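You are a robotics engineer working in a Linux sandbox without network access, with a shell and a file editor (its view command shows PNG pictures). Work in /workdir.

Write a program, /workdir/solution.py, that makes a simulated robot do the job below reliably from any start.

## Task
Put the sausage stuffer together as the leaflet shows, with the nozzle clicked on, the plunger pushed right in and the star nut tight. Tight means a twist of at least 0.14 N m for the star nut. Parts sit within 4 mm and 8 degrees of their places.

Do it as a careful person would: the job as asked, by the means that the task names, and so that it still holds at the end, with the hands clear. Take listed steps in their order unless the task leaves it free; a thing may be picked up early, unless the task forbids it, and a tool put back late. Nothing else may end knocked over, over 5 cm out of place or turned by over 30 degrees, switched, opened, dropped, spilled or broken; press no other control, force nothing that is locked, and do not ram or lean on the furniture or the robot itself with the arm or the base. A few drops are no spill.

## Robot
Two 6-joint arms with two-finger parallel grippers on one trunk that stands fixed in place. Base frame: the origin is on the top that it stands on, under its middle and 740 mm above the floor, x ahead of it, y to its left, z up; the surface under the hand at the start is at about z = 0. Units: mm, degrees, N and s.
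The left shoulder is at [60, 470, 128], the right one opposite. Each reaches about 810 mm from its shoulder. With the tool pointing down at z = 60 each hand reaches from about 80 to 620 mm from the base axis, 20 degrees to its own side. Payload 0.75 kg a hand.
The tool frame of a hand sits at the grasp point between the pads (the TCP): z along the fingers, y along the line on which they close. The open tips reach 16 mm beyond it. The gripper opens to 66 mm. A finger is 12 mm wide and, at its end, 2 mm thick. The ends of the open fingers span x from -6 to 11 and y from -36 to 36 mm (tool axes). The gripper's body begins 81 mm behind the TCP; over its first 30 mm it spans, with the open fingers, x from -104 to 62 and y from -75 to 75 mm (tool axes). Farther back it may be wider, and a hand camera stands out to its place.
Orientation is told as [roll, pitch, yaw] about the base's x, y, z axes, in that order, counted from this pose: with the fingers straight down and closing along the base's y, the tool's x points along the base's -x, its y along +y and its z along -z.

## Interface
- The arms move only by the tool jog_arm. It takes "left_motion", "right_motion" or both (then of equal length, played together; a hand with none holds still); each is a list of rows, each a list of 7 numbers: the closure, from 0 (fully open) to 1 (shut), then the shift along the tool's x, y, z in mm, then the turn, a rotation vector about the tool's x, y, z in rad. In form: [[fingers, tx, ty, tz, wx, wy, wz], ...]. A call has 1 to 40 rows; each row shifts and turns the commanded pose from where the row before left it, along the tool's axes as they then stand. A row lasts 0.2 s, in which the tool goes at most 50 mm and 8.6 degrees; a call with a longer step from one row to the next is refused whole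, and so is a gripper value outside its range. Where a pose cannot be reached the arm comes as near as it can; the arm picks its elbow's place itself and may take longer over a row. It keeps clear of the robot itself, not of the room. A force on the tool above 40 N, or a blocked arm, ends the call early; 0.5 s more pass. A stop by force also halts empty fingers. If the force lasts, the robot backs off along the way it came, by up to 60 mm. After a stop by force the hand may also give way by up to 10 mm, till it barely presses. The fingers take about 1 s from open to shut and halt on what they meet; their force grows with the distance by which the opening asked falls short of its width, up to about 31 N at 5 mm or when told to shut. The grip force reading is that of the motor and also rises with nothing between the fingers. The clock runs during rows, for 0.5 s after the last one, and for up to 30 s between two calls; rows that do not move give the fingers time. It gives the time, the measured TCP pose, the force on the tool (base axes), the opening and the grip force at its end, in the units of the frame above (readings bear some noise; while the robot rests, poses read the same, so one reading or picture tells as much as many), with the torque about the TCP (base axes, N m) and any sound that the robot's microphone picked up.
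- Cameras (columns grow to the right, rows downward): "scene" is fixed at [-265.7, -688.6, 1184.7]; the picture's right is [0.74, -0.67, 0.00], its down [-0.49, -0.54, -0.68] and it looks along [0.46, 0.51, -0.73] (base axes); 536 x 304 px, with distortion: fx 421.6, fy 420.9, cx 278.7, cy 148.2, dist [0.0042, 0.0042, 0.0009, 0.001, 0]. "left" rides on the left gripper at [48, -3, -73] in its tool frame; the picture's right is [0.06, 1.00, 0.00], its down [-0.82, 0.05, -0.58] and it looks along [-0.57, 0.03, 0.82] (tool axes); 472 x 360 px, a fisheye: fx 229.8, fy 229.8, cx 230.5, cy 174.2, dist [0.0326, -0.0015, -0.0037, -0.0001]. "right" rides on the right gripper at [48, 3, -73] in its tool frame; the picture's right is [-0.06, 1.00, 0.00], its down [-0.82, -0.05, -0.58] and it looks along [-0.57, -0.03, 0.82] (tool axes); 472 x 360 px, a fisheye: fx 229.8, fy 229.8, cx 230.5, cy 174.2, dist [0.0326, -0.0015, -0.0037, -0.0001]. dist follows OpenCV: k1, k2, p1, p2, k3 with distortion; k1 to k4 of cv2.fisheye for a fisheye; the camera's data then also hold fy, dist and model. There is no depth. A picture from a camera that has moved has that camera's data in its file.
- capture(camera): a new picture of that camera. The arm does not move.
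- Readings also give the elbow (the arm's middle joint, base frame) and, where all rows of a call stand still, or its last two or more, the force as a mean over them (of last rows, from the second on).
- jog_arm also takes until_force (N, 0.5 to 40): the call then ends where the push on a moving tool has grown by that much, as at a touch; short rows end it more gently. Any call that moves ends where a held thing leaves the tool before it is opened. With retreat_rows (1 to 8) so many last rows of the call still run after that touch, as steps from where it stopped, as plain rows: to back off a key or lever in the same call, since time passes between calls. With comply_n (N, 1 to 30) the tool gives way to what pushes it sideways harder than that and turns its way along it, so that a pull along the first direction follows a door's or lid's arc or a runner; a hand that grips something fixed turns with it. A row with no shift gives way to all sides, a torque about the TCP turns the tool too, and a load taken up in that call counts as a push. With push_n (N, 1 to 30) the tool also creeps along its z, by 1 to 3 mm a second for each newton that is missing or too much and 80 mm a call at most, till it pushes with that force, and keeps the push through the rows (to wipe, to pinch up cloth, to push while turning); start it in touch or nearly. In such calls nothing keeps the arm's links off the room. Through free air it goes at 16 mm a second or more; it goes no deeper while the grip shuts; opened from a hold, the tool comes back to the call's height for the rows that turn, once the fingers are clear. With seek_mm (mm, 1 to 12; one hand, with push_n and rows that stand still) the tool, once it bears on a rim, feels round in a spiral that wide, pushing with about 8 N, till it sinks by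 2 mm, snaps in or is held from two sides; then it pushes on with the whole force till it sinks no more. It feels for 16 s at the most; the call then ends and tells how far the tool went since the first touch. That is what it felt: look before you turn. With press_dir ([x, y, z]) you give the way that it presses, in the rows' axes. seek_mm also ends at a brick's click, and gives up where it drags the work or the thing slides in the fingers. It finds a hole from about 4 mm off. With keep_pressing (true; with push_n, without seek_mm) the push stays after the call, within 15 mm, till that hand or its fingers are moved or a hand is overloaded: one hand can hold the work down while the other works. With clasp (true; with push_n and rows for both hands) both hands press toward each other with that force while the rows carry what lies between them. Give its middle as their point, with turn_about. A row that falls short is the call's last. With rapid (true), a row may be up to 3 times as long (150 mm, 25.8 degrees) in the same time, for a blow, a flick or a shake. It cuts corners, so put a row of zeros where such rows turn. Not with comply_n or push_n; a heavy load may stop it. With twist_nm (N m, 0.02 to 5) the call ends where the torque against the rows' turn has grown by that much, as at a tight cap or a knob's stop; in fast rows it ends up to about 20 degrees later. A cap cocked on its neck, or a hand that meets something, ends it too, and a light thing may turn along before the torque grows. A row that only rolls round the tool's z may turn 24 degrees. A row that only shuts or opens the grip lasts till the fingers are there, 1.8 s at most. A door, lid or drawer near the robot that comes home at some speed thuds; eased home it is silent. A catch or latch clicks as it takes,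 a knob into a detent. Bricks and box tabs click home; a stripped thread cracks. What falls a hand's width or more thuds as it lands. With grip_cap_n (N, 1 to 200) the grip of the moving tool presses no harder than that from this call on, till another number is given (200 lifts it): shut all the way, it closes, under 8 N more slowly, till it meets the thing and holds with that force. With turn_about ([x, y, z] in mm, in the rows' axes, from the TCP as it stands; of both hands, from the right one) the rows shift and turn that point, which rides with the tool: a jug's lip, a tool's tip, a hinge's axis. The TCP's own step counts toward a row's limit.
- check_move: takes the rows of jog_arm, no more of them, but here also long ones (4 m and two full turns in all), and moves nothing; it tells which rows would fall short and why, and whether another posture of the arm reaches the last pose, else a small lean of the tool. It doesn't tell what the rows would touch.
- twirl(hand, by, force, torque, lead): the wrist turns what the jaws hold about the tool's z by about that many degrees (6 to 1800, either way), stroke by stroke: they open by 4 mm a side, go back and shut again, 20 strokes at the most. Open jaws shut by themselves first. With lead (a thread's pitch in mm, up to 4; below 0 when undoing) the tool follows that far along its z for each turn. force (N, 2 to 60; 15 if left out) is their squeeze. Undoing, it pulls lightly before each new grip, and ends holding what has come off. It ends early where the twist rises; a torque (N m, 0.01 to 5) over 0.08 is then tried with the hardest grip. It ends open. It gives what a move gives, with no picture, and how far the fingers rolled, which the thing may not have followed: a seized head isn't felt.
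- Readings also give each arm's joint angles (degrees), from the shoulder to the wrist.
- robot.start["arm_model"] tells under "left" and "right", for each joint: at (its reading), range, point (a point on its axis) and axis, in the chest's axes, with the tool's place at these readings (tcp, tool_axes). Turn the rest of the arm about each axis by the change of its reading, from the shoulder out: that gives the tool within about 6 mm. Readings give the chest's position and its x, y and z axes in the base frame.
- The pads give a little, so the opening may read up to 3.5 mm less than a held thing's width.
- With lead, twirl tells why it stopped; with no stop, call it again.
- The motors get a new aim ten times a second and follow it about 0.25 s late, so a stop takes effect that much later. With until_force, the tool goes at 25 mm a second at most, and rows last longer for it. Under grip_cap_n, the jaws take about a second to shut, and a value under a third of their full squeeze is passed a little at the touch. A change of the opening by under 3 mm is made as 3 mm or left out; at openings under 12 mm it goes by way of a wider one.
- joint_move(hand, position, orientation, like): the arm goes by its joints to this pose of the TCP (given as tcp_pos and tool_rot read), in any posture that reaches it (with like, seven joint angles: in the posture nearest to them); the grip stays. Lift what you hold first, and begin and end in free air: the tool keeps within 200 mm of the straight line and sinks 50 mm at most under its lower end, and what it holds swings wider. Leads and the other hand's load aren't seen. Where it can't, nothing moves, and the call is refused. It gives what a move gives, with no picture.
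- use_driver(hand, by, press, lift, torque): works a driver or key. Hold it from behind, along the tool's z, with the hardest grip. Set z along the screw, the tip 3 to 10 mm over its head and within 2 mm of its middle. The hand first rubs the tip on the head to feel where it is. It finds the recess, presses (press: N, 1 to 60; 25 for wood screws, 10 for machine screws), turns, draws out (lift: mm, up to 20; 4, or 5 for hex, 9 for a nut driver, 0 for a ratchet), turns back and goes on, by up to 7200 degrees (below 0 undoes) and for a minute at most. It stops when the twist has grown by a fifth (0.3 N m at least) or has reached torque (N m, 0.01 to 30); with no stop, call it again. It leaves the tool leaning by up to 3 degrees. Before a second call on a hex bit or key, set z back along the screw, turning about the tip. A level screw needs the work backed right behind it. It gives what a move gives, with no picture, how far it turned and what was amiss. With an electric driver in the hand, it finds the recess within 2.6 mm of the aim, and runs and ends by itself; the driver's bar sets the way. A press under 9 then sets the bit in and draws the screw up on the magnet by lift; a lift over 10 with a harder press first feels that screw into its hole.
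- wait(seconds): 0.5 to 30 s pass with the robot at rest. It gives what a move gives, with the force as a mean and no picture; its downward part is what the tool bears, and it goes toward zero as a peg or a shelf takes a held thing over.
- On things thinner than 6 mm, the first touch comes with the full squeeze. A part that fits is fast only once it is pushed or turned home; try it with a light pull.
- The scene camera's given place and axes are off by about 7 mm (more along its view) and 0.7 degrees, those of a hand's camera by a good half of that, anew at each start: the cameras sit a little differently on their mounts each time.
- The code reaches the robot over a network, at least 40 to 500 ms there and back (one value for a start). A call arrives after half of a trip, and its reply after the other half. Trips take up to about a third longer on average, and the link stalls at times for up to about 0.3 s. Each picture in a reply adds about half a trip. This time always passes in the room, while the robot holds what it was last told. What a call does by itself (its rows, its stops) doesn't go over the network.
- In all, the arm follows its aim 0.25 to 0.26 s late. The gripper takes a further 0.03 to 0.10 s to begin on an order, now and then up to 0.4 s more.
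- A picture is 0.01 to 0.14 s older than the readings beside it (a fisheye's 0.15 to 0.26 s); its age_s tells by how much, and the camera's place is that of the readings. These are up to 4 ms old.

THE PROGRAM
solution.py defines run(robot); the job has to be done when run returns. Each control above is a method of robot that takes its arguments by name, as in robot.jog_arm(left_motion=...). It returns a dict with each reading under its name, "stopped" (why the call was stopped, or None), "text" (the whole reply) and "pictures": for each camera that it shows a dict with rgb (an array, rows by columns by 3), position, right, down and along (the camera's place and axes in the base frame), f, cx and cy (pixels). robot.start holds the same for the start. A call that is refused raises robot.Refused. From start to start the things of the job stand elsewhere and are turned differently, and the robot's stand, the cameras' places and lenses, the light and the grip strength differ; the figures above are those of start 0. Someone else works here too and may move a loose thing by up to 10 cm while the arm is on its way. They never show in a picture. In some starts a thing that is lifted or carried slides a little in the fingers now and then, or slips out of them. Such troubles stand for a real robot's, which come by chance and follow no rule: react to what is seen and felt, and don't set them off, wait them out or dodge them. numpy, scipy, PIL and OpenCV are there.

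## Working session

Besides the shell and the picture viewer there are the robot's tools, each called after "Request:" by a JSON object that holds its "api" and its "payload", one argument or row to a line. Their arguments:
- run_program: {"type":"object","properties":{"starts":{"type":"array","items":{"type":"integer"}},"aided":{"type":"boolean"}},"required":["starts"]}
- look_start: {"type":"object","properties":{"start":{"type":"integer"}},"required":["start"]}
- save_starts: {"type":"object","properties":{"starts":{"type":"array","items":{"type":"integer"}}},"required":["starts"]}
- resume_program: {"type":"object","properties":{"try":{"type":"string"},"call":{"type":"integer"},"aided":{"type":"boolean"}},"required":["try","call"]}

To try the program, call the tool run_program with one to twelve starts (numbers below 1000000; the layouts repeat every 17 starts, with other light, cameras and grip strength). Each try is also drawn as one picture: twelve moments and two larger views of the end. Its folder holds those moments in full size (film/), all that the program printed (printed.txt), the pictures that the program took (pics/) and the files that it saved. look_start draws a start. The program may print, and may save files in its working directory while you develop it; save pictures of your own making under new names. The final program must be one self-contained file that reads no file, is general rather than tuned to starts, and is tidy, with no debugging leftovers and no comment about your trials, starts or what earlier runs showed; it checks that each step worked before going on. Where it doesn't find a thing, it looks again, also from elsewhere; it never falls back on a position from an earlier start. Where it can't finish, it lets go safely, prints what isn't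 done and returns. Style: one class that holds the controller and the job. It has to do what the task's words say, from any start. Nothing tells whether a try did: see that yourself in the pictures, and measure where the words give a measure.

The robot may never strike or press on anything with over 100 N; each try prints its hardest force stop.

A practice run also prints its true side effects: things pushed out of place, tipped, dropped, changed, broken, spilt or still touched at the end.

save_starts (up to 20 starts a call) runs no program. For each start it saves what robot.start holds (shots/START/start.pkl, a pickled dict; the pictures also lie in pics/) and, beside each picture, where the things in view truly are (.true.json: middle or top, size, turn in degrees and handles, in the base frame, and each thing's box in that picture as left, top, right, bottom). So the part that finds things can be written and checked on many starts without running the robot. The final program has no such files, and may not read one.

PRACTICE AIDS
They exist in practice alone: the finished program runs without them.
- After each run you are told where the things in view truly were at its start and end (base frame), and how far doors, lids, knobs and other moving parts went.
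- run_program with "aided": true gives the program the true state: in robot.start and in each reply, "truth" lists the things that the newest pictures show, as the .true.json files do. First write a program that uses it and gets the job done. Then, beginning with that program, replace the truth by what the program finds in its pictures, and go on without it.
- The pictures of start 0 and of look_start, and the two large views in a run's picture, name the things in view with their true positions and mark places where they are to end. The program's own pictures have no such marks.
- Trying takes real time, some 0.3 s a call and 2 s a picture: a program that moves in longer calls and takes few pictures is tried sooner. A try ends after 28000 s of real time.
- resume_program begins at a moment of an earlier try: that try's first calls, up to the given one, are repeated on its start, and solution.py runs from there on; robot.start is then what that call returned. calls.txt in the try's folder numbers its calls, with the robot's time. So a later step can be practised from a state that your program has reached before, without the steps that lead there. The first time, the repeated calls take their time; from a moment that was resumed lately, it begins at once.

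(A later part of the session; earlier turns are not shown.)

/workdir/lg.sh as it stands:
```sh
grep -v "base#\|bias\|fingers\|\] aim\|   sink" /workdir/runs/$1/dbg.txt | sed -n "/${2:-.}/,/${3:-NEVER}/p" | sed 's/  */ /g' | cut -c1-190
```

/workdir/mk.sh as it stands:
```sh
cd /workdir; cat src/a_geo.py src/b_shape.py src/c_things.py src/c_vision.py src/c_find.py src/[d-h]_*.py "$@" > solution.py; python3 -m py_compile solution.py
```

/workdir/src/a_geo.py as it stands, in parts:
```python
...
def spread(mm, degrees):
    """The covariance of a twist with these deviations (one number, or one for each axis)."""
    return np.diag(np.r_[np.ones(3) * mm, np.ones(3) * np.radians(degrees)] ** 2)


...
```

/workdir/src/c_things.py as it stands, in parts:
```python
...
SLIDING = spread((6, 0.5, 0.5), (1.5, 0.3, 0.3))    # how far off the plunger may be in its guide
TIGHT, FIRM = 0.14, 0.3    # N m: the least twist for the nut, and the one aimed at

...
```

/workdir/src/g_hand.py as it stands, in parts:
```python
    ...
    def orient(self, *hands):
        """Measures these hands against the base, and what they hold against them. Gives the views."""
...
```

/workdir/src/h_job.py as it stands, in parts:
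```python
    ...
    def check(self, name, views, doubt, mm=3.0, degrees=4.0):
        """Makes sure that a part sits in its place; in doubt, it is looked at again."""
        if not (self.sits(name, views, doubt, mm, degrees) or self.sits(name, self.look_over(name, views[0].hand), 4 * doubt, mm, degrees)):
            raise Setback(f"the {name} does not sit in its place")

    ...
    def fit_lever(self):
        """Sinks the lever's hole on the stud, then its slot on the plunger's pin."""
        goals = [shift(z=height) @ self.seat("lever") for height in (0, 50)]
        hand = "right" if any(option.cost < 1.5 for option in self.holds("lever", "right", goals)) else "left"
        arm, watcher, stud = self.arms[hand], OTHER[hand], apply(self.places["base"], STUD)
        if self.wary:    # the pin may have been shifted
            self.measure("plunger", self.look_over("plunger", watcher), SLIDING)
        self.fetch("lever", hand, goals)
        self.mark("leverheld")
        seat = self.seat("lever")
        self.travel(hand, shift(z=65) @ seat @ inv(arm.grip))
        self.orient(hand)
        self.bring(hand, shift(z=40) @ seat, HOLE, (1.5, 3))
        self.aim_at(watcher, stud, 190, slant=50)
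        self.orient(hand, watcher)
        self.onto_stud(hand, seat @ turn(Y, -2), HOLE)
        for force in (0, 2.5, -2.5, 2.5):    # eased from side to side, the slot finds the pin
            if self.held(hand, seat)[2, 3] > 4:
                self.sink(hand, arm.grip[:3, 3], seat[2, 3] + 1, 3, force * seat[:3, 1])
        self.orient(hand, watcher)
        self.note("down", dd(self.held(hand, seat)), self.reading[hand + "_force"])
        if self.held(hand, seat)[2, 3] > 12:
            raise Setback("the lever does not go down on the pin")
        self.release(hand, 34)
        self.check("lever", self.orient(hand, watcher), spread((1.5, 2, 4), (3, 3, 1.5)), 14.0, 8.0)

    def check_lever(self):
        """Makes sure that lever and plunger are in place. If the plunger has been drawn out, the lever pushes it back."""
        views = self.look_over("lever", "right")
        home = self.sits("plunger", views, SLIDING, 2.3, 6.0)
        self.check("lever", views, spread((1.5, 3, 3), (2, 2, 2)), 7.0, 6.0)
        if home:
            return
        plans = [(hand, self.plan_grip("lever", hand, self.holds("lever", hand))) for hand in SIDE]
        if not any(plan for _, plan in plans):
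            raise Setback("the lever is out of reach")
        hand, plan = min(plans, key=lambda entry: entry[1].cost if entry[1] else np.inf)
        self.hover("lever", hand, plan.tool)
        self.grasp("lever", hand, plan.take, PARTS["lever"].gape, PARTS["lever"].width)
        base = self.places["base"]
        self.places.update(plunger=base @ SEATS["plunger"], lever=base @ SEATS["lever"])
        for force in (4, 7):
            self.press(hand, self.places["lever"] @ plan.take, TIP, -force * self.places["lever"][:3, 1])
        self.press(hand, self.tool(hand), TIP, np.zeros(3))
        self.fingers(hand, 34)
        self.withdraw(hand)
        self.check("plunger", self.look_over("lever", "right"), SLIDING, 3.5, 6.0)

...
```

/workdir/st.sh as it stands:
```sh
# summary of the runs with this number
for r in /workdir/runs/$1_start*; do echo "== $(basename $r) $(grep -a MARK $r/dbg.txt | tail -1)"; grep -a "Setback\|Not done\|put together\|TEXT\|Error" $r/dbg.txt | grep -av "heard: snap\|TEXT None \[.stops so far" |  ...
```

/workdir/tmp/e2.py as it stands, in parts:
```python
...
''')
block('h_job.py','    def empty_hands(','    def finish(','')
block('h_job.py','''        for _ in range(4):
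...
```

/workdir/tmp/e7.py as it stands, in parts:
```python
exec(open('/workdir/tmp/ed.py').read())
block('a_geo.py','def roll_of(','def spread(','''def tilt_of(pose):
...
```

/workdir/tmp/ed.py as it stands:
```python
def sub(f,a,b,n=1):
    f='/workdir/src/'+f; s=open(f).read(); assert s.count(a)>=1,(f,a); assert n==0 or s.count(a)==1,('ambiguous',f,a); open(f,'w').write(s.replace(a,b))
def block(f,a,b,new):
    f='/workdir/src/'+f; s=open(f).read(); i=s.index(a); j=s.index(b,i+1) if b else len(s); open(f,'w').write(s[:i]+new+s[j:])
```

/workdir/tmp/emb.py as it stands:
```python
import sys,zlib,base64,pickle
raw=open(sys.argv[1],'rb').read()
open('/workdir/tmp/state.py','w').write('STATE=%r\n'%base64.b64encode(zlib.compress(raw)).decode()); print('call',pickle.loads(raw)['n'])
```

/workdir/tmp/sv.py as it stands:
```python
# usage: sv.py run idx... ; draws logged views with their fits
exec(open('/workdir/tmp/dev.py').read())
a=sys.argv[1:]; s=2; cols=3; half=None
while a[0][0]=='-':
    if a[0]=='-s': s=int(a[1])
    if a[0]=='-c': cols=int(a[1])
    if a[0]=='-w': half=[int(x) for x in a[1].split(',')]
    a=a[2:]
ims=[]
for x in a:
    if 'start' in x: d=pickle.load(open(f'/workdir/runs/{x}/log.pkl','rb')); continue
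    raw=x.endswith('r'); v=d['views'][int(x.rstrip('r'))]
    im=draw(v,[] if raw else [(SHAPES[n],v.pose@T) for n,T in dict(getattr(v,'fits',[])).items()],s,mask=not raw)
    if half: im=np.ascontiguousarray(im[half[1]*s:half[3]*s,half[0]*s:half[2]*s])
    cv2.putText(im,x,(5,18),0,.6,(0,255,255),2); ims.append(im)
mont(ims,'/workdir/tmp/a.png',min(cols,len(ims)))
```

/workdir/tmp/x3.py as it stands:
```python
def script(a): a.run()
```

Request:
{"api": "run_program", "payload": {
  "starts": [69,71,72,73,75],
  "aided": true
}}

```text
start 69: the program ran to its end; ended at 1313 s after 841 calls; force stops 0; side effects: none; picture: runs/054_start69/film.png
truly, at the start (base frame, mm): stuffer barrel middle [238.0, 155.0, 42.0], turned 30.0 degrees; plunger middle [207.0, -64.0, 33.0], turned -109.0 degrees; stuffer lever middle [388.0, -239.0, 8.0], turned -69.0 degrees; sausage nozzle middle [289.0, 354.0, 30.0], turned -108.0 degrees; star nut middle [447.0, 273.0, 11.0], turned 78.0 degrees; plunger rest middle [210.0, -57.0, 14.0], turned -109.0 degrees; lever rest middle [411.0, -235.0, 8.0], turned -169.0 degrees; barrel rest middle [234.0, 155.0, 15.0], turned -60.0 degrees; nozzle rest middle [289.0, 348.0, 13.0], turned -88.0 degrees; leaflet middle [693.0, -14.0, 133.0], turned -89.0 degrees
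truly, at the end (base frame, mm): stuffer barrel middle [419.0, 119.0, 68.0], turned -1.0 degrees; plunger middle [420.0, 58.0, 68.0], turned -90.0 degrees; stuffer lever middle [400.0, -19.0, 78.0], turned 143.0 degrees; sausage nozzle middle [419.0, 225.0, 68.0], turned -178.0 degrees; star nut middle [490.0, -85.0, 93.0], turned -88.0 degrees; nozzle rest middle [289.0, 348.0, 13.0], turned -88.0 degrees; lever rest middle [411.0, -235.0, 8.0], turned -169.0 degrees; barrel rest middle [234.0, 155.0, 15.0], turned -59.0 degrees

start 71: the program ran to its end; ended at 1852 s after 1075 calls; force stops 0; side effects: none; picture: runs/054_start71/film.png
truly, at the start (base frame, mm): stuffer barrel middle [271.0, 120.0, 42.0], turned 2.0 degrees; plunger middle [296.0, -127.0, 33.0], turned -96.0 degrees; stuffer lever middle [434.0, -319.0, 6.0], turned 108.0 degrees; sausage nozzle middle [367.0, 385.0, 30.0], turned -99.0 degrees; star nut middle [489.0, 254.0, 11.0], turned -128.0 degrees; plunger rest middle [297.0, -119.0, 14.0], turned -96.0 degrees; barrel rest middle [267.0, 121.0, 15.0], turned -88.0 degrees; nozzle rest middle [368.0, 380.0, 13.0], turned -79.0 degrees; lever rest middle [546.0, -272.0, 8.0], turned 175.0 degrees; leaflet middle [681.0, 48.0, 133.0], turned -81.0 degrees
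truly, at the end (base frame, mm): stuffer barrel middle [420.0, 119.0, 68.0], turned -1.0 degrees; plunger middle [420.0, 58.0, 68.0], turned -90.0 degrees; stuffer lever middle [401.0, -19.0, 78.0], turned 143.0 degrees; sausage nozzle middle [420.0, 225.0, 68.0], turned -174.0 degrees; star nut middle [490.0, -85.0, 93.0], turned 150.0 degrees; nozzle rest middle [368.0, 380.0, 13.0], turned -79.0 degrees; lever rest middle [546.0, -272.0, 8.0], turned 175.0 degrees; plunger rest middle [297.0, -119.0, 14.0], turned -96.0 degrees; barrel rest middle [268.0, 121.0, 15.0], turned -88.0 degrees

start 72: the program ran to its end; ended at 1433 s after 863 calls; force stops 0; side effects: none; picture: runs/054_start72/film.png
truly, at the start (base frame, mm): stuffer barrel middle [100.0, 159.0, 42.0], turned 22.0 degrees; plunger middle [123.0, -172.0, 33.0], turned -117.0 degrees; stuffer lever middle [394.0, -205.0, 6.0], turned -175.0 degrees; sausage nozzle middle [195.0, 370.0, 30.0], turned -108.0 degrees; star nut middle [376.0, 300.0, 11.0], turned 18.0 degrees; meat basin middle [580.0, 580.0, 36.0], turned -90.0 degrees; nozzle rest middle [195.0, 364.0, 13.0], turned -88.0 degrees; lever rest middle [380.0, -290.0, 8.0], turned 180.0 degrees; leaflet middle [608.0, 157.0, 133.0], turned -90.0 degrees
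truly, at the end (base frame, mm): stuffer barrel middle [319.0, 119.0, 68.0], turned -179.0 degrees; plunger middle [320.0, 58.0, 68.0], turned -89.0 degrees; stuffer lever middle [302.0, -18.0, 78.0], turned 142.0 degrees; sausage nozzle middle [319.0, 226.0, 69.0], turned -171.0 degrees; star nut middle [390.0, -85.0, 93.0], turned 38.0 degrees; nozzle rest middle [192.0, 363.0, 13.0], turned -92.0 degrees; lever rest middle [380.0, -290.0, 8.0], turned 180.0 degrees; meat basin middle [580.0, 580.0, 36.0], turned -90.0 degrees; plunger rest middle [126.0, -165.0, 14.0], turned -117.0 degrees; barrel rest middle [96.0, 159.0, 15.0], turned -68.0 degrees; leaflet middle [608.0, 157.0, 133.0], turned -90.0 degrees

start 73: the program ran to its end; ended at 1412 s after 905 calls; force stops 0; side effects: none; picture: runs/054_start73/film.png
truly, at the start (base frame, mm): stuffer barrel middle [147.0, 215.0, 42.0], turned 33.0 degrees; plunger middle [250.0, -101.0, 33.0], turned -94.0 degrees; stuffer lever middle [415.0, -196.0, 8.0], turned 88.0 degrees; sausage nozzle middle [243.0, 424.0, 30.0], turned -145.0 degrees; star nut middle [377.0, 412.0, 11.0], turned -124.0 degrees; nozzle rest middle [239.0, 419.0, 13.0], turned -125.0 degrees; barrel rest middle [143.0, 215.0, 15.0], turned -57.0 degrees; leaflet middle [589.0, 257.0, 133.0], turned -82.0 degrees; lever rest middle [430.0, -240.0, 8.0], turned -180.0 degrees
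truly, at the end (base frame, mm): stuffer barrel middle [369.0, 169.0, 68.0], turned -1.0 degrees; plunger middle [369.0, 107.0, 68.0], turned -90.0 degrees; stuffer lever middle [349.0, 28.0, 78.0], turned 145.0 degrees; sausage nozzle middle [369.0, 275.0, 68.0], turned -179.0 degrees; star nut middle [440.0, -35.0, 93.0], turned -21.0 degrees; nozzle rest middle [237.0, 420.0, 13.0], turned -130.0 degrees; lever rest middle [430.0, -240.0, 8.0], turned -180.0 degrees; barrel rest middle [143.0, 215.0, 15.0], turned -57.0 degrees; leaflet middle [589.0, 257.0, 133.0], turned -82.0 degrees; plunger rest middle [250.0, -94.0, 14.0], turned -94.0 degrees

start 75: the program ran to its end; ended at 809 s after 564 calls; force stops 0; side effects: none; picture: runs/054_start75/film.png
truly, at the start (base frame, mm): stuffer barrel middle [227.0, 212.0, 42.0], turned 33.0 degrees; plunger middle [199.0, -20.0, 33.0], turned -66.0 degrees; stuffer lever middle [431.0, -126.0, 6.0], turned -136.0 degrees; sausage nozzle middle [463.0, 399.0, 30.0], turned -146.0 degrees; star nut middle [547.0, 420.0, 11.0], turned -43.0 degrees; barrel rest middle [223.0, 212.0, 15.0], turned -57.0 degrees; nozzle rest middle [460.0, 395.0, 13.0], turned -126.0 degrees
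truly, at the end (base frame, mm): stuffer barrel middle [419.0, 219.0, 68.0], turned -1.0 degrees; plunger middle [420.0, 159.0, 68.0], turned -90.0 degrees; stuffer lever middle [400.0, 80.0, 81.0], turned 144.0 degrees; sausage nozzle middle [419.0, 325.0, 68.0], turned -15.0 degrees; star nut middle [547.0, 420.0, 11.0], turned -43.0 degrees; nozzle rest middle [460.0, 395.0, 13.0], turned -126.0 degrees; barrel rest middle [223.0, 212.0, 15.0], turned -57.0 degrees; lever rest middle [485.0, -195.0, 8.0], turned -178.0 degrees
```

```bash
cd /workdir; sh st.sh 054 150; sh lg.sh 054_start75 "MARK leverheld" "NOPE" | grep -v "route\|bring" | cut -c1-170 | head -70
```

```text
== 054_start69 MARK check_lever2 call 840 t=1308
The stuffer is put together.
== 054_start71 MARK check_lever2 call 1074 t=1845
The stuffer is put together.
== 054_start72 MARK check_lever2 call 862 t=1427
 [847] TEXT None ["right hand out of reach, approached as far as the arm can: row 1 (row 1: the arm can't take that pose from this posture; short by 0
The stuffer is put together.
== 054_start73 MARK check_lever2 call 904 t=1406
 [880] TEXT None ["right hand out of reach, approached as far as the arm can: row 1 (row 1: the arm can't take that pose from this posture; short by 0
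 [888] TEXT None ["right hand out of reach, approached as far as the arm can: row 1 (row 1: the arm can't take that pose from this posture; short by 0
The stuffer is put together.
== 054_start75 MARK fit_lever call 438 t=601
Setback while checking lever and plunger: the lever does not sit in its place
Setback while checking lever and plunger: the lever does not sit in its place
Setback while checking lever and plunger: the lever does not sit in its place
Setback while checking lever and plunger: the lever does not sit in its place
Setback while checking lever and plunger: the lever does not sit in its place
Setback while checking lever and plunger: the lever does not sit in its place
Setback while checking lever and plunger: the lever does not sit in its place
Not done: checking lever and plunger, starting the nut, tightening the nut, checking the nozzle again, checking lever and plunger again
MARK leverheld call 377 t=541
 gauge#72 s0.91 w125 l0.00 [402.4 81.9 145.3] ypr 144.5 -0.0 0.5 lever 23.5 [ 0.5 0.2 0. 0.1 -0. -0.1]
 gauge#73,74 s0.90 w185 l0.00 [400.2 83. 115.7] ypr 144.5 -0.3 0.3 lever 23.5 [-0.8 -0.1 -0.1 0. -0.2 0.1]
 gauge#75,76 s0.91 w188 l0.00 [399.3 81.9 112.9] ypr 144.7 1.7 0.4 lever 23.5 [ 0.7 0.2 -0. 0.2 0.2 0. ]
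562s [393] over [-0.4 0.2 12.5]
 gauge#77,78 s0.92 w191 l0.00 [400.4 81.9 105.7] ypr 144.3 2.0 0.1 lever 23.5 [-0.3 -0.2 0.6 -0. -0.1 -0. ]
573s [407] over [ 0.2 -0.3 4.5]
579s [413] wig 0 [ 0.2 0.3 -7.1]
579s [413] wig 2.5 [ 0.2 0.3 -7.1]
579s [413] wig -2.5 [ 0.2 0.3 -7.1]
579s [413] wig 0 [ 0.2 0.3 -7.1]
 gauge#79,80 s0.91 w185 l0.00 [400.5 82. 95.6] ypr 144.5 3.0 -0.0 lever 23.5 [ 0.2 0.1 -0.2 0.2 0.1 0. ]
581s [417] on [ 0.1 0.6 -7.5]
 gauge#81,82 s0.90 w178 l0.00 [400.4 81.8 80.7] ypr 144.4 0.7 0.1 lever 23.5 [0.9 0.1 0.2 0.5 4. 0. ]
592s [430] down [-0.1 -0.3 2.7 -0. -0.7 -0.1] [-3.3, 3.3, 7.2]
 part#83,84 s0.87 w267 l0.00 [401. 82.1 81. ] ypr 144.0 -4.4 4.9 lever [-0.3 -1. 3. 4.8 4.4 -0.7]
MARK fit_lever call 438 t=601
 part#85,86 s0.76 w72 l0.00 [419.1 160.6 68.2] ypr -89.7 -0.1 -0.6 plunger [ 0.5 -0.6 1.3 -0.5 0.2 0.2]
 part#85,86 s0.90 w307 l0.00 [401.1 82.7 80.8] ypr 143.5 -4.2 5.8 lever [ 0. -1. 2.9 5.7 4.2 -1. ]
 part#87,88 s0.89 w298 l0.00 [401. 82.8 80.6] ypr 143.5 -4.3 5.8 lever [ 0.1 -1. 2.6 5.7 4.3 -1. ]
Setback while checking lever and plunger: the lever does not sit in its place
 part#89,90 s0.79 w79 l0.00 [419.4 160.9 67.2] ypr -89.5 -0.2 0.2 plunger [ 0.2 -0.3 0.4 0.4 0.3 0.4]
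 part#89,90 s0.89 w261 l0.00 [401.9 83.2 79.2] ypr 143.3 -4.6 5.0 lever [-0.3 -1.1 1.3 4.9 4.6 -0.8]
 part#91,92 s0.90 w296 l0.00 [401. 83.9 79.6] ypr 143.7 -4.1 5.3 lever [ 0.8 -1.1 1.7 5.2 4.2 -0.2]
Setback while checking lever and plunger: the lever does not sit in its place
 part#93,94 s0.75 w73 l0.00 [419.2 160.8 67.3] ypr -89.5 -0.1 -0.0 plunger [ 0.2 -0.5 0.4 0.1 0.2 0.3]
 part#93,94 s0.88 w307 l0.00 [400.8 82.8 80.5] ypr 143.4 -4.6 5.6 lever [ 0.3 -0.5 2.6 5.5 4.6 -0.8]
 part#95,96 s0.90 w257 l0.00 [401.4 83. 79.5] ypr 143.2 -4.9 5.3 lever [-0. -1.1 1.6 5.2 4.9 -1. ]
Setback while checking lever and plunger: the lever does not sit in its place
 part#97,98 s0.79 w82 l0.00 [419.4 159.8 67.9] ypr -89.9 0.0 0.6 plunger [ 1.2 -0.3 1.1 0.8 0.1 -0.1]
 part#97,98 s0.92 w250 l0.00 [400.7 81.9 80.8] ypr 143.3 -4.6 5.3 lever [-0.2 -1.1 2.9 5.2 4.6 -1.6]
 part#99,100 s0.86 w260 l0.00 [401.5 82.5 80. ] ypr 143.5 -4.1 5.3 lever [-0.4 -2. 2.1 5.2 4.1 -1.4]
Setback while checking lever and plunger: the lever does not sit in its place
 part#101,102 s0.75 w77 l0.00 [419.4 160.7 67.5] ypr -89.8 -0.0 -0.2 plunger [ 0.1 -0.3 0.7 -0. 0.1 0.1]
 part#101,102 s0.89 w319 l0.00 [401. 83.3 80.1] ypr 143.5 -4.3 5.7 lever [ 0.4 -1.2 2.2 5.5 4.4 -0.7]
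 part#103,104 s0.92 w254 l0.00 [401.6 82.5 79.9] ypr 143.6 -4.3 5.5 lever [-0.5 -0.9 2. 5.4 4.4 -0.7]
Setback while checking lever and plunger: the lever does not sit in its place
 part#105,106 s0.78 w77 l0.00 [419.2 160.7 67.4] ypr -89.7 -0.0 -0.5 plunger [ 0.1 -0.4 0.6 -0.4 0.1 0.1]
 part#105,106 s0.89 w319 l0.00 [400.7 82.9 80.4] ypr 143.4 -4.5 5.7 lever [ 0.4 -0.8 2.5 5.6 4.5 -0.8]
 part#107,108 s0.87 w302 l0.00 [400.9 82.6 80.5] ypr 143.6 -4.1 5.8 lever [ 0.1 -0.7 2.6 5.6 4.1 -0.6]
Setback while checking lever and plunger: the lever does not sit in its place
 part#109,110 s0.83 w82 l0.00 [419.3 160.4 67.5] ypr -89.9 -0.1 -0.6 plunger [ 0.4 -0.4 0.7 -0.5 0.2 -0.1]
 part#109,110 s0.87 w255 l0.00 [400.6 82.6 80.4] ypr 143.8 -4.2 5.6 lever [ 0.4 -1. 2.5 5.5 4.2 -0.8]
 part#111,112 s0.86 w334 l0.00 [400.6 82.6 80.9] ypr 143.8 -4.0 6.0 lever [ 0.4 -1. 3.1 5.8 4.1 -0.7]
Setback while checking lever and plunger: the lever does not sit in its place
Not done: checking lever and plunger, starting the nut, tightening the nut, checking the nozzle again, checking lever and plunger again
cpu 86.63 rss MB 406.06
```

```bash
cd /workdir && for d in runs/0[2-5]*; do [ -f $d/dbg.txt ] && awk -v d=$d '/part#.* lever \[/{l=$0; sub(/.*lever /,"",l)} /MARK fit_lever/{s=l} /MARK start_nut/{n=1} /MARK tighten_nut/{t=1} /Setback while start/{c++} END{if(s!="") print d,s,"nut",n+0,t+0,"setbacks",c+0}' $d/dbg.txt; done | sed 's/  */ /g' | awk '{gsub(/[][]/,""); if ($4>1.8 || $6>2 || $5>2.5 || $5<-2.5) print}' | cut -c1-120; echo; for d in runs/0[2-5]*; do [ -f $d/dbg.txt ] && grep -c "MARK fit_lever" $d/dbg.txt; done | sort | uniq -c
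```

```text
runs/033_start22 -0.6 -1.7 0.4 -2.9 0.4 -0.5 nut 1 1 setbacks 0
runs/039_start46 -1.8 -0.8 2.3 2.3 2.7 -0.5 nut 0 0 setbacks 7
runs/052_start55 0.5 2.9 2.6 3.7 2.2 0.9 nut 1 1 setbacks 1
runs/052_start60  0.5 -0.7 2.7 3.2 2.5 -1.1 nut 1 1 setbacks 1
runs/054_start72 -0.3 5.4 2.4 3.6 2.4 2.2 nut 1 1 setbacks 0
runs/054_start75 -0.3 -1. 3. 4.8 4.4 -0.7 nut 0 0 setbacks 0

     49 0
     56 1
```

```bash
cd /workdir && python3 tmp/sv.py -c 2 -s 2 054_start75 83 84 85 86
```

```text
(no output)
```

View /workdir/tmp/a.png

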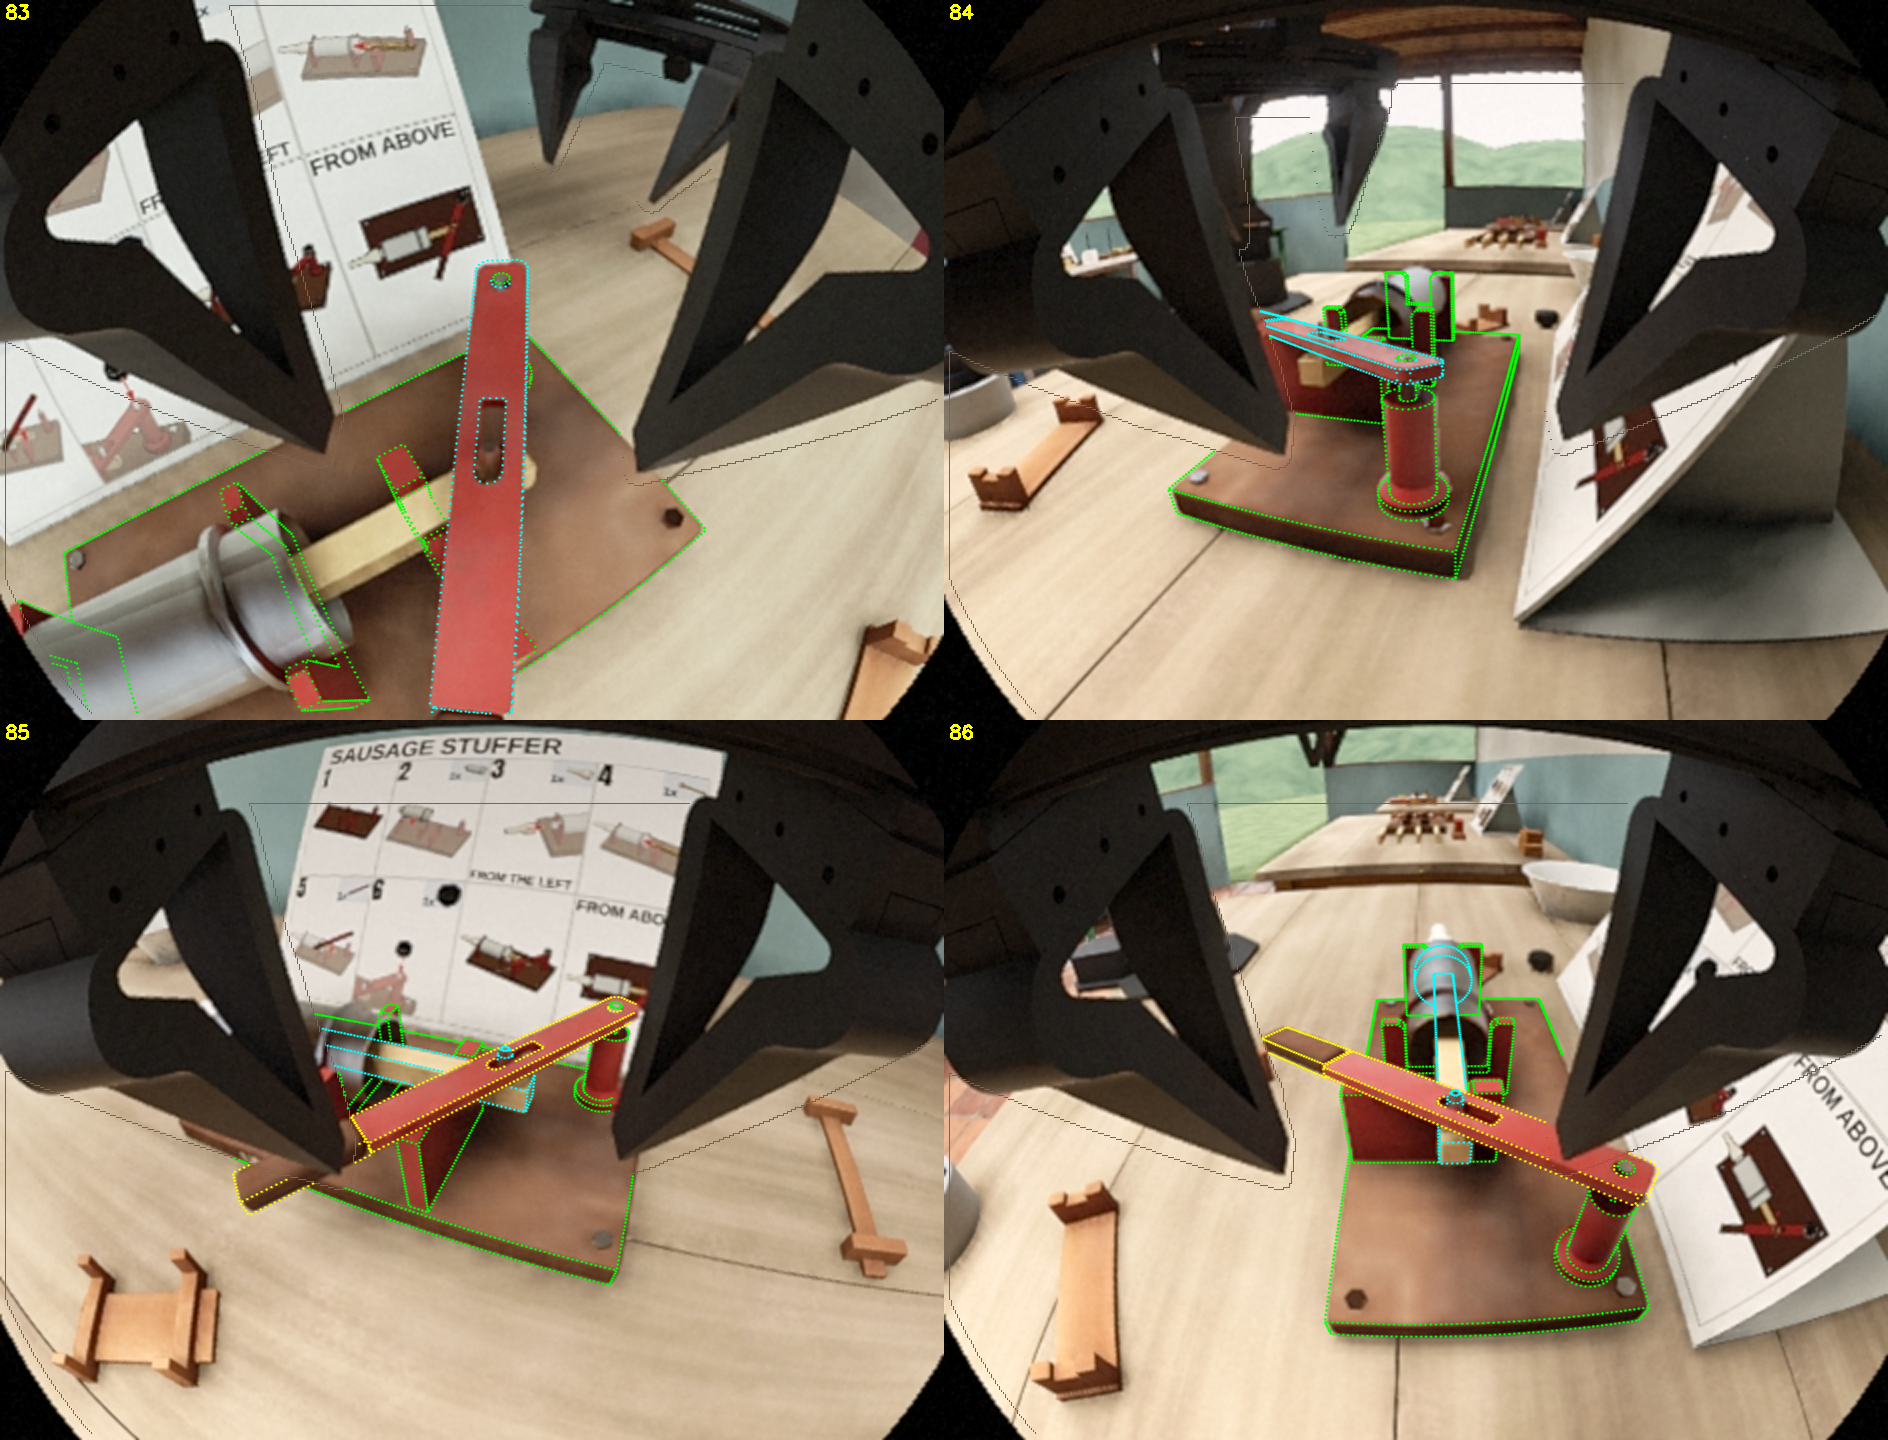

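```bash
cd /workdir && python3 - <<'E'
exec(open('tmp/ed.py').read())
sub('h_job.py','''        self.check("lever", self.orient(hand, watcher), spread((1.5, 2, 4), (3, 3, 1.5)), 14.0, 8.0)''','''        self.check("lever", self.orient(hand, watcher), TIPPING, 14.0, 10.5)''')
sub('h_job.py','''self.check("lever", views, spread((1.5, 3, 3), (2, 2, 2)), 7.0, 6.0)''','''self.check("lever", views, TIPPING, 10.0, 10.5)''')
sub('c_things.py','''TIGHT, FIRM''','''TIPPING = spread((1.5, 3, 4), (3, 3, 2))    # and the lever, which may tip over the guide's edge till the nut draws it down
TIGHT, FIRM''')
E
grep -h -B6 -A2 "TEXT" runs/054_start73/dbg.txt | grep -v "base#" | cut -c1-260 | tail -22; python3 tmp/emb.py runs/054_start75/state_fit_lever.pkl; sh mk.sh tmp/state.py tmp/dbg.py tmp/x3.py
```

```text
454s [290] enter 13 [-12.6  -1.6  -0.2  -0.    0.2   0.1] [-1.3, 0.6, 0.2]
455s [291] enter 10 [-10.6  -0.1  -0.1   0.5  -0.    0.4] [3.3, -1.1, 1.5]
458s [294] enter 7 [-8.3  0.2  0.   0.9  0.1  0.7] [-3.0, 1.8, 0.0]
459s [295] push 7 [-6.4 -0.9  0.4  0.2  0.1  0.4] [-2.2, 6.9, -3.0]
460s [296] push 11 [-4.7 -1.8  0.7 -0.1 -0.1  0.7] [-1.2, 11.0, -1.6]
462s [297] push 15 [-3.3 -1.5  0.8  0.3 -0.1  0.3] [-2.8, 14.5, 0.1]
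   [298] TEXT None ['heard: snap']
463s [298] push 18 [ 0.6 -1.9  1.   0.3 -0.3  0.1] [1.8, 15.2, -0.5]
464s [299] push 21 [ 0.7 -1.8  0.9  0.3 -0.2 -0.2] [-4.3, 23.7, 0.2]
--
1290s [830] stroke 21 0.06 0.04 1.2 30.7
1308s [842] stroke 22 0.05 0.04 1.2 30.2
1326s [854] stroke 23 0.06 0.04 1.2 30.4
  spot#129 s0.77 w85 l0.98 [443.5 -30.8  92.4] ypr -30.2 -1.1 -0.2 nut
1347s [869] stroke 24 0.03 0.04 0.46 30.7
1363s [879] stroke 25 0.65 0.04 0.46 30.2
   [880] TEXT None ["right hand out of reach, approached as far as the arm can: row 1 (row 1: the arm can't take that pose from this posture; short by 0.0 mm and 3.0 degrees)"]
1374s [887] stroke 26 0.7 0.04 0.46 30.2
   [888] TEXT None ["right hand out of reach, approached as far as the arm can: row 1 (row 1: the arm can't take that pose from this posture; short by 0.0 mm and 4.0 degrees)"]
1381s [892] bias [ 1.9 -1.1 -0.6 -0.  -0.   0.4]
call 438
```

Request:
{"api": "resume_program", "payload": {
  "try": "054_start75",
  "call": 438,
  "aided": true
}}

```text
start 75: the program ran to its end; ended at 1181 s after 341 calls; force stops 0; side effects: none; picture: runs/055_start75/film.png
truly, at the start (base frame, mm): stuffer barrel middle [227.0, 212.0, 42.0], turned 33.0 degrees; plunger middle [199.0, -20.0, 33.0], turned -66.0 degrees; stuffer lever middle [431.0, -126.0, 6.0], turned -136.0 degrees; sausage nozzle middle [463.0, 399.0, 30.0], turned -146.0 degrees; star nut middle [547.0, 420.0, 11.0], turned -43.0 degrees; barrel rest middle [223.0, 212.0, 15.0], turned -57.0 degrees; nozzle rest middle [460.0, 395.0, 13.0], turned -126.0 degrees
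truly, at the end (base frame, mm): stuffer barrel middle [419.0, 219.0, 68.0], turned -1.0 degrees; plunger middle [420.0, 159.0, 68.0], turned -90.0 degrees; stuffer lever middle [400.0, 80.0, 78.0], turned 144.0 degrees; sausage nozzle middle [419.0, 325.0, 68.0], turned -15.0 degrees; star nut middle [490.0, 15.0, 93.0], turned -154.0 degrees; nozzle rest middle [460.0, 395.0, 13.0], turned -126.0 degrees; barrel rest middle [223.0, 212.0, 15.0], turned -57.0 degrees; lever rest middle [485.0, -195.0, 8.0], turned -178.0 degrees
```

```bash
cd /workdir && sh lg.sh 055_start75 "." "NOPE" | grep -v "route\|bring\|stroke\|spot" | cut -c1-150 | head -40; grep stroke runs/055_start75/dbg.txt | tail -3
```

```text
 part#0,1 s0.76 w72 l0.00 [419.1 160.9 68.1] ypr -89.7 -0.2 -0.6 plunger [ 0.3 -0.6 1.2 -0.4 0.3 0.2]
 part#0,1 s0.90 w302 l0.00 [401.3 82.8 80.4] ypr 143.8 -4.0 5.6 lever [-0.1 -0.9 2.4 5.5 4. -0.6]
MARK check_lever call 447 t=620
 located#2 s0.73 w23 l1.00 [546.9 421.7 4.4] ypr -11.2 -0.3 0.5 nut
629s [451] plan 1.94 [ -2.9 0. 13.1 0. 150. 0. ] [ -1.5 2.6 13.1 76.4 132.3 -20.5]
649s [461] replan 1.94 [ -2.9 0. 13.1 0. 150. 0. ] [ -1.5 -2.6 13.1 -76.4 132.3 20.5]
663s [475] shut 31.1 32.2 [-0.7 -0. 0.1 0.8 -0.2 -0.2]
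 gauge#7 s0.71 w54 l0.00 [545.5 422.6 63.8] ypr 47.0 1.1 0.3 nut 31.1 [ 0.3 0.4 0.2 0. -0.3 -0.1]
MARK nutheld call 478 t=666
 gauge#8 s0.72 w56 l0.00 [488.6 17.7 151.9] ypr -68.2 -0.8 0.5 nut 31.1 [ 0.8 -0.2 -0. 0. 0. -1.4]
 gauge#9,10 s0.65 w70 l0.00 [490.3 17.1 133.3] ypr -68.7 0.1 -0.1 nut 31.1 [-0.5 -0.1 0.5 -0.2 0.1 -2.3]
 gauge9#9,10 s0.65 w70 l0.00 [490.2 17.2 133.3] ypr -68.9 0.1 -0.3 nut 31.1 [-0.6 -0.2 0.5 -0.4 0.1 -2.5]
 gauge#11,12 s0.63 w67 l0.00 [489.4 17.6 114.7] ypr -64.6 -0.2 0.4 nut 31.1 [-0.2 -0.1 -0.5 0.1 0. 1.7]
 gauge9#11,12 s0.63 w68 l0.00 [489.3 17.6 114.7] ypr -64.7 -0.3 0.2 nut 31.1 [-0.2 -0.2 -0.4 -0.1 0.1 1.5]
692s [497] over [-0.3 -0.2 9.5]
 gauge#13,14 s0.68 w73 l0.00 [489.7 17.9 109.5] ypr -68.0 0.1 -0.5 nut 31.1 [ 0.3 -0.1 1.4 -0.1 0.1 -1.2]
 gauge9#13,14 s0.69 w73 l0.00 [489.6 17.8 109.6] ypr -67.7 0.1 -0.6 nut 31.1 [ 0.4 -0.2 1.5 -0.2 0.1 -0.9]
698s [504] over [-0.2 -0. 4.3]
702s [509] wig 0 [ 0. 0.2 -4.6]
706s [514] wig 2.5 [ 0.1 0.1 -4.7]
710s [519] wig -2.5 [-0.1 0. -4.5]
714s [524] wig 0 [ 0.1 0. -4.6]
 gauge#15,16 s0.65 w58 l0.00 [489.8 17.7 100.2] ypr -66.2 1.0 -1.5 nut 31.1 [-0.3 -0.4 -0.9 -0.6 -1.2 1.7]
 gauge9#15,16 s0.65 w58 l0.00 [490. 17.7 100.1] ypr -66.0 1.1 -0.9 nut 31.1 [-0.2 -0.2 -1. -0. -1.3 2. ]
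716s [528] on [-0.5 -0. -5. ]
 part#17,18 s0.65 w83 l0.00 [489.8 18.3 100.9] ypr -81.2 -0.4 -0.4 nut [-0.9 -0.4 9. -0.3 0.4 8.6]
MARK start_nut call 537 t=727
 part#30 s0.81 w50 l0.00 [492. 16.9 88.9] ypr -125.1 0.0 0.9 nut [ 0.6 1.9 -3. 0.9 -0.2 -35.3]
MARK tighten_nut call 767 t=1154
 part#31 s0.84 w82 l0.00 [418.8 221.7 67.7] ypr -89.9 -0.1 -1.7 barrel [-0.7 -0.7 0.2 -1.6 0.2 -0.1]
 part#31 s0.96 w64 l0.00 [418.7 326.9 67. ] ypr -89.7 0.1 -0.3 nozzle [-1.2 -0.5 -0.2 -0.2 0. 0.1]
MARK check_nozzle2 call 770 t=1158
 part#32,33 s0.77 w75 l0.00 [418.8 161. 66.8] ypr -89.5 0.2 -1.1 plunger [ 0.1 -1. -0.1 -1. -0.1 0.3]
 part#32,33 s0.86 w272 l0.00 [400.9 82. 78.3] ypr 143.2 -0.3 0.6 lever [-0.4 -0. 0.4 0.4 0.3 -0.9]
MARK check_lever2 call 778 t=1175
The stuffer is put together.
cpu 14.9 rss MB 304.36
1121s [744] stroke 25 0.07 0.03 0.88 31.1
1135s [752] stroke 26 0.59 0.03 0.88 30.6
1147s [762] stroke 27 0.72 0.03 -0.45 30.4
```

```bash
cd /workdir && python3 tmp/tidy.py
```

```text
unused name __init__
lines 1745 longest 144
```

Request:
{"api": "run_program", "payload": {
  "starts": [77,78,79,80,81,82,83,84]
}}

```text
start 77: the program ran to its end; ended at 1679 s after 946 calls; force stops 0; side effects: none; picture: runs/056_start77/film.png
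truly, at the start (base frame, mm): stuffer barrel middle [285.0, 239.0, 42.0], turned 5.0 degrees; plunger middle [244.0, -76.0, 33.0], turned -96.0 degrees; stuffer lever middle [491.0, -247.0, 18.0], turned 20.0 degrees; sausage nozzle middle [459.0, 365.0, 30.0], turned -113.0 degrees; star nut middle [473.0, 284.0, 11.0], turned -106.0 degrees; plunger rest middle [244.0, -68.0, 14.0], turned -96.0 degrees; nozzle rest middle [459.0, 360.0, 13.0], turned -93.0 degrees; barrel rest middle [281.0, 241.0, 15.0], turned -85.0 degrees; lever rest middle [467.0, -280.0, 8.0], turned -169.0 degrees; leaflet middle [682.0, 111.0, 133.0], turned -86.0 degrees
truly, at the end (base frame, mm): stuffer barrel middle [420.0, 119.0, 68.0], turned -1.0 degrees; plunger middle [420.0, 58.0, 68.0], turned -90.0 degrees; stuffer lever middle [399.0, -21.0, 78.0], turned 144.0 degrees; sausage nozzle middle [419.0, 225.0, 68.0], turned -9.0 degrees; star nut middle [490.0, -85.0, 93.0], turned 91.0 degrees; nozzle rest middle [459.0, 360.0, 13.0], turned -93.0 degrees; barrel rest middle [281.0, 241.0, 15.0], turned -85.0 degrees; lever rest middle [467.0, -280.0, 8.0], turned -169.0 degrees
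Setback while putting the plunger in: stopped in row 6 (right hand): the held thing left the tool; the commanded pose is now the measured one
The stuffer is put together.

start 78: the program ran to its end; ended at 1499 s after 979 calls; force stops 0; side effects: none; picture: runs/056_start78/film.png
truly, at the start (base frame, mm): stuffer barrel middle [250.0, 193.0, 42.0], turned 34.0 degrees; plunger middle [184.0, -123.0, 33.0], turned -52.0 degrees; stuffer lever middle [443.0, -280.0, 7.0], turned -60.0 degrees; sausage nozzle middle [386.0, 302.0, 30.0], turned -82.0 degrees; star nut middle [438.0, 386.0, 11.0], turned -140.0 degrees; plunger rest middle [179.0, -117.0, 14.0], turned -52.0 degrees; barrel rest middle [246.0, 193.0, 15.0], turned -56.0 degrees; nozzle rest middle [389.0, 298.0, 13.0], turned -62.0 degrees; lever rest middle [505.0, -295.0, 8.0], turned -154.0 degrees; leaflet middle [673.0, 120.0, 133.0], turned -85.0 degrees
truly, at the end (base frame, mm): stuffer barrel middle [419.0, 119.0, 68.0], turned -179.0 degrees; plunger middle [420.0, 57.0, 68.0], turned -89.0 degrees; stuffer lever middle [401.0, -19.0, 78.0], turned 144.0 degrees; sausage nozzle middle [419.0, 225.0, 68.0], turned -11.0 degrees; star nut middle [490.0, -85.0, 93.0], turned 93.0 degrees; nozzle rest middle [389.0, 298.0, 13.0], turned -62.0 degrees; barrel rest middle [248.0, 199.0, 15.0], turned -62.0 degrees; lever rest middle [505.0, -295.0, 8.0], turned -154.0 degrees; plunger rest middle [177.0, -119.0, 14.0], turned -54.0 degrees
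Setback while seating the barrel: stopped in row 7 (left hand): the held thing left the tool; the commanded pose is now the measured one
The stuffer is put together.

start 79: the program ran to its end; ended at 1592 s after 945 calls; force stops 0; side effects: none; picture: runs/056_start79/film.png
truly, at the start (base frame, mm): stuffer barrel middle [257.0, 228.0, 42.0], turned -30.0 degrees; plunger middle [191.0, -33.0, 33.0], turned -88.0 degrees; stuffer lever middle [496.0, -252.0, 9.0], turned 28.0 degrees; sausage nozzle middle [468.0, 366.0, 30.0], turned -85.0 degrees; star nut middle [496.0, 244.0, 11.0], turned -123.0 degrees; barrel rest middle [255.0, 231.0, 15.0], turned -120.0 degrees; plunger rest middle [191.0, -25.0, 14.0], turned -88.0 degrees; nozzle rest middle [470.0, 361.0, 13.0], turned -65.0 degrees; leaflet middle [655.0, 57.0, 133.0], turned -90.0 degrees
truly, at the end (base frame, mm): stuffer barrel middle [419.0, 119.0, 68.0], turned -1.0 degrees; plunger middle [420.0, 59.0, 68.0], turned -90.0 degrees; stuffer lever middle [401.0, -20.0, 78.0], turned 143.0 degrees; sausage nozzle middle [419.0, 225.0, 68.0], turned -5.0 degrees; star nut middle [490.0, -85.0, 93.0], turned -90.0 degrees; nozzle rest middle [470.0, 361.0, 13.0], turned -65.0 degrees; barrel rest middle [255.0, 231.0, 15.0], turned -120.0 degrees; lever rest middle [587.0, -239.0, 8.0], turned 147.0 degrees
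The stuffer is put together.

start 80: the program ran to its end; ended at 1332 s after 844 calls; force stops 0; side effects: none; picture: runs/056_start80/film.png
truly, at the start (base frame, mm): stuffer barrel middle [249.0, 262.0, 42.0], turned 19.0 degrees; plunger middle [230.0, 51.0, 33.0], turned -72.0 degrees; stuffer lever middle [469.0, -169.0, 6.0], turned -135.0 degrees; sausage nozzle middle [404.0, 423.0, 30.0], turned -115.0 degrees; star nut middle [472.0, 357.0, 11.0], turned 23.0 degrees; barrel rest middle [245.0, 263.0, 15.0], turned -71.0 degrees; nozzle rest middle [403.0, 418.0, 13.0], turned -95.0 degrees; plunger rest middle [228.0, 58.0, 14.0], turned -72.0 degrees
truly, at the end (base frame, mm): stuffer barrel middle [420.0, 219.0, 68.0], turned 0.0 degrees; plunger middle [421.0, 159.0, 68.0], turned -90.0 degrees; stuffer lever middle [401.0, 80.0, 78.0], turned 144.0 degrees; sausage nozzle middle [420.0, 325.0, 68.0], turned -1.0 degrees; star nut middle [490.0, 15.0, 93.0], turned -160.0 degrees; nozzle rest middle [403.0, 418.0, 13.0], turned -95.0 degrees; barrel rest middle [245.0, 263.0, 15.0], turned -71.0 degrees; leaflet middle [644.0, 251.0, 133.0], turned -81.0 degrees; lever rest middle [426.0, -114.0, 8.0], turned -152.0 degrees
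The stuffer is put together.

start 81: the program ran to its end; ended at 1794 s after 945 calls; force stops 0; side effects: none; picture: runs/056_start81/film.png
truly, at the start (base frame, mm): stuffer barrel middle [168.0, 149.0, 42.0], turned 14.0 degrees; plunger middle [204.0, -159.0, 33.0], turned -117.0 degrees; stuffer lever middle [454.0, -303.0, 8.0], turned -104.0 degrees; sausage nozzle middle [329.0, 360.0, 30.0], turned -129.0 degrees; star nut middle [366.0, 203.0, 11.0], turned 171.0 degrees; plunger rest middle [208.0, -152.0, 14.0], turned -117.0 degrees; barrel rest middle [164.0, 150.0, 15.0], turned -76.0 degrees; lever rest middle [418.0, -291.0, 8.0], turned 172.0 degrees; nozzle rest middle [327.0, 355.0, 13.0], turned -109.0 degrees; leaflet middle [617.0, 65.0, 133.0], turned -96.0 degrees
truly, at the end (base frame, mm): stuffer barrel middle [371.0, 69.0, 68.0], turned -1.0 degrees; plunger middle [371.0, 8.0, 68.0], turned -90.0 degrees; stuffer lever middle [351.0, -70.0, 78.0], turned 143.0 degrees; sausage nozzle middle [371.0, 175.0, 68.0], turned -1.0 degrees; star nut middle [440.0, -135.0, 93.0], turned 31.0 degrees; nozzle rest middle [327.0, 355.0, 13.0], turned -109.0 degrees; lever rest middle [418.0, -291.0, 8.0], turned 172.0 degrees; plunger rest middle [207.0, -152.0, 14.0], turned -117.0 degrees; barrel rest middle [164.0, 150.0, 15.0], turned -76.0 degrees; meat basin middle [630.0, 530.0, 36.0], turned -90.0 degrees
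Setback while moving the nut aside: the nut has moved
The stuffer is put together.

start 82: the program ran to its end; ended at 1557 s after 894 calls; force stops 0; side effects: none; picture: runs/056_start82/film.png
truly, at the start (base frame, mm): stuffer barrel middle [262.0, 217.0, 42.0], turned 8.0 degrees; plunger middle [290.0, -119.0, 33.0], turned -95.0 degrees; stuffer lever middle [554.0, -242.0, 8.0], turned -91.0 degrees; sausage nozzle middle [446.0, 347.0, 30.0], turned -89.0 degrees; star nut middle [552.0, 217.0, 11.0], turned -127.0 degrees; plunger rest middle [291.0, -112.0, 14.0], turned -95.0 degrees; barrel rest middle [259.0, 218.0, 15.0], turned -82.0 degrees; nozzle rest middle [448.0, 342.0, 13.0], turned -69.0 degrees; lever rest middle [506.0, -268.0, 8.0], turned -179.0 degrees
truly, at the end (base frame, mm): stuffer barrel middle [419.0, 119.0, 68.0], turned -1.0 degrees; plunger middle [419.0, 58.0, 68.0], turned -90.0 degrees; stuffer lever middle [400.0, -20.0, 78.0], turned 144.0 degrees; sausage nozzle middle [419.0, 226.0, 67.0], turned 176.0 degrees; star nut middle [490.0, -85.0, 93.0], turned -28.0 degrees; nozzle rest middle [448.0, 342.0, 13.0], turned -69.0 degrees; barrel rest middle [259.0, 218.0, 15.0], turned -82.0 degrees; lever rest middle [506.0, -268.0, 8.0], turned -179.0 degrees; plunger rest middle [290.0, -112.0, 14.0], turned -95.0 degrees
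Setback while starting the nut: the nut has moved
The stuffer is put together.

start 83: the program ran to its end; ended at 1728 s after 881 calls; force stops 0; side effects: none; picture: runs/056_start83/film.png
truly, at the start (base frame, mm): stuffer barrel middle [192.0, 80.0, 42.0], turned -22.0 degrees; plunger middle [120.0, -192.0, 33.0], turned -66.0 degrees; stuffer lever middle [467.0, -201.0, 6.0], turned 87.0 degrees; sausage nozzle middle [136.0, 237.0, 30.0], turned -80.0 degrees; star nut middle [440.0, 162.0, 11.0], turned 42.0 degrees; barrel rest middle [189.0, 83.0, 15.0], turned -112.0 degrees; nozzle rest middle [138.0, 232.0, 13.0], turned -60.0 degrees; plunger rest middle [116.0, -185.0, 14.0], turned -66.0 degrees; leaflet middle [601.0, 15.0, 133.0], turned -90.0 degrees; lever rest middle [380.0, -390.0, 8.0], turned 180.0 degrees
truly, at the end (base frame, mm): stuffer barrel middle [321.0, 19.0, 68.0], turned -1.0 degrees; plunger middle [321.0, -42.0, 68.0], turned -90.0 degrees; stuffer lever middle [301.0, -120.0, 78.0], turned 144.0 degrees; sausage nozzle middle [321.0, 125.0, 68.0], turned -1.0 degrees; star nut middle [390.0, -185.0, 93.0], turned -150.0 degrees; lever rest middle [380.0, -390.0, 8.0], turned 180.0 degrees; nozzle rest middle [138.0, 232.0, 13.0], turned -60.0 degrees; meat basin middle [580.0, 480.0, 36.0], turned -90.0 degrees; plunger rest middle [115.0, -186.0, 14.0], turned -67.0 degrees; barrel rest middle [189.0, 83.0, 15.0], turned -112.0 degrees
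The stuffer is put together.

start 84: the program ran to its end; ended at 1414 s after 931 calls; force stops 0; side effects: none; picture: runs/056_start84/film.png
truly, at the start (base frame, mm): stuffer barrel middle [198.0, 203.0, 42.0], turned 23.0 degrees; plunger middle [241.0, -41.0, 33.0], turned -67.0 degrees; stuffer lever middle [462.0, -177.0, 15.0], turned 37.0 degrees; sausage nozzle middle [298.0, 368.0, 30.0], turned -146.0 degrees; star nut middle [444.0, 368.0, 11.0], turned 71.0 degrees; nozzle rest middle [295.0, 363.0, 13.0], turned -126.0 degrees; barrel rest middle [194.0, 203.0, 15.0], turned -67.0 degrees; lever rest middle [472.0, -216.0, 8.0], turned 171.0 degrees
truly, at the end (base frame, mm): stuffer barrel middle [419.0, 219.0, 68.0], turned -1.0 degrees; plunger middle [420.0, 158.0, 68.0], turned -90.0 degrees; stuffer lever middle [401.0, 81.0, 78.0], turned 143.0 degrees; sausage nozzle middle [419.0, 325.0, 68.0], turned -178.0 degrees; star nut middle [490.0, 15.0, 93.0], turned 141.0 degrees; nozzle rest middle [295.0, 363.0, 13.0], turned -126.0 degrees; barrel rest middle [194.0, 203.0, 15.0], turned -66.0 degrees; lever rest middle [472.0, -216.0, 8.0], turned 171.0 degrees
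The stuffer is put together.
```

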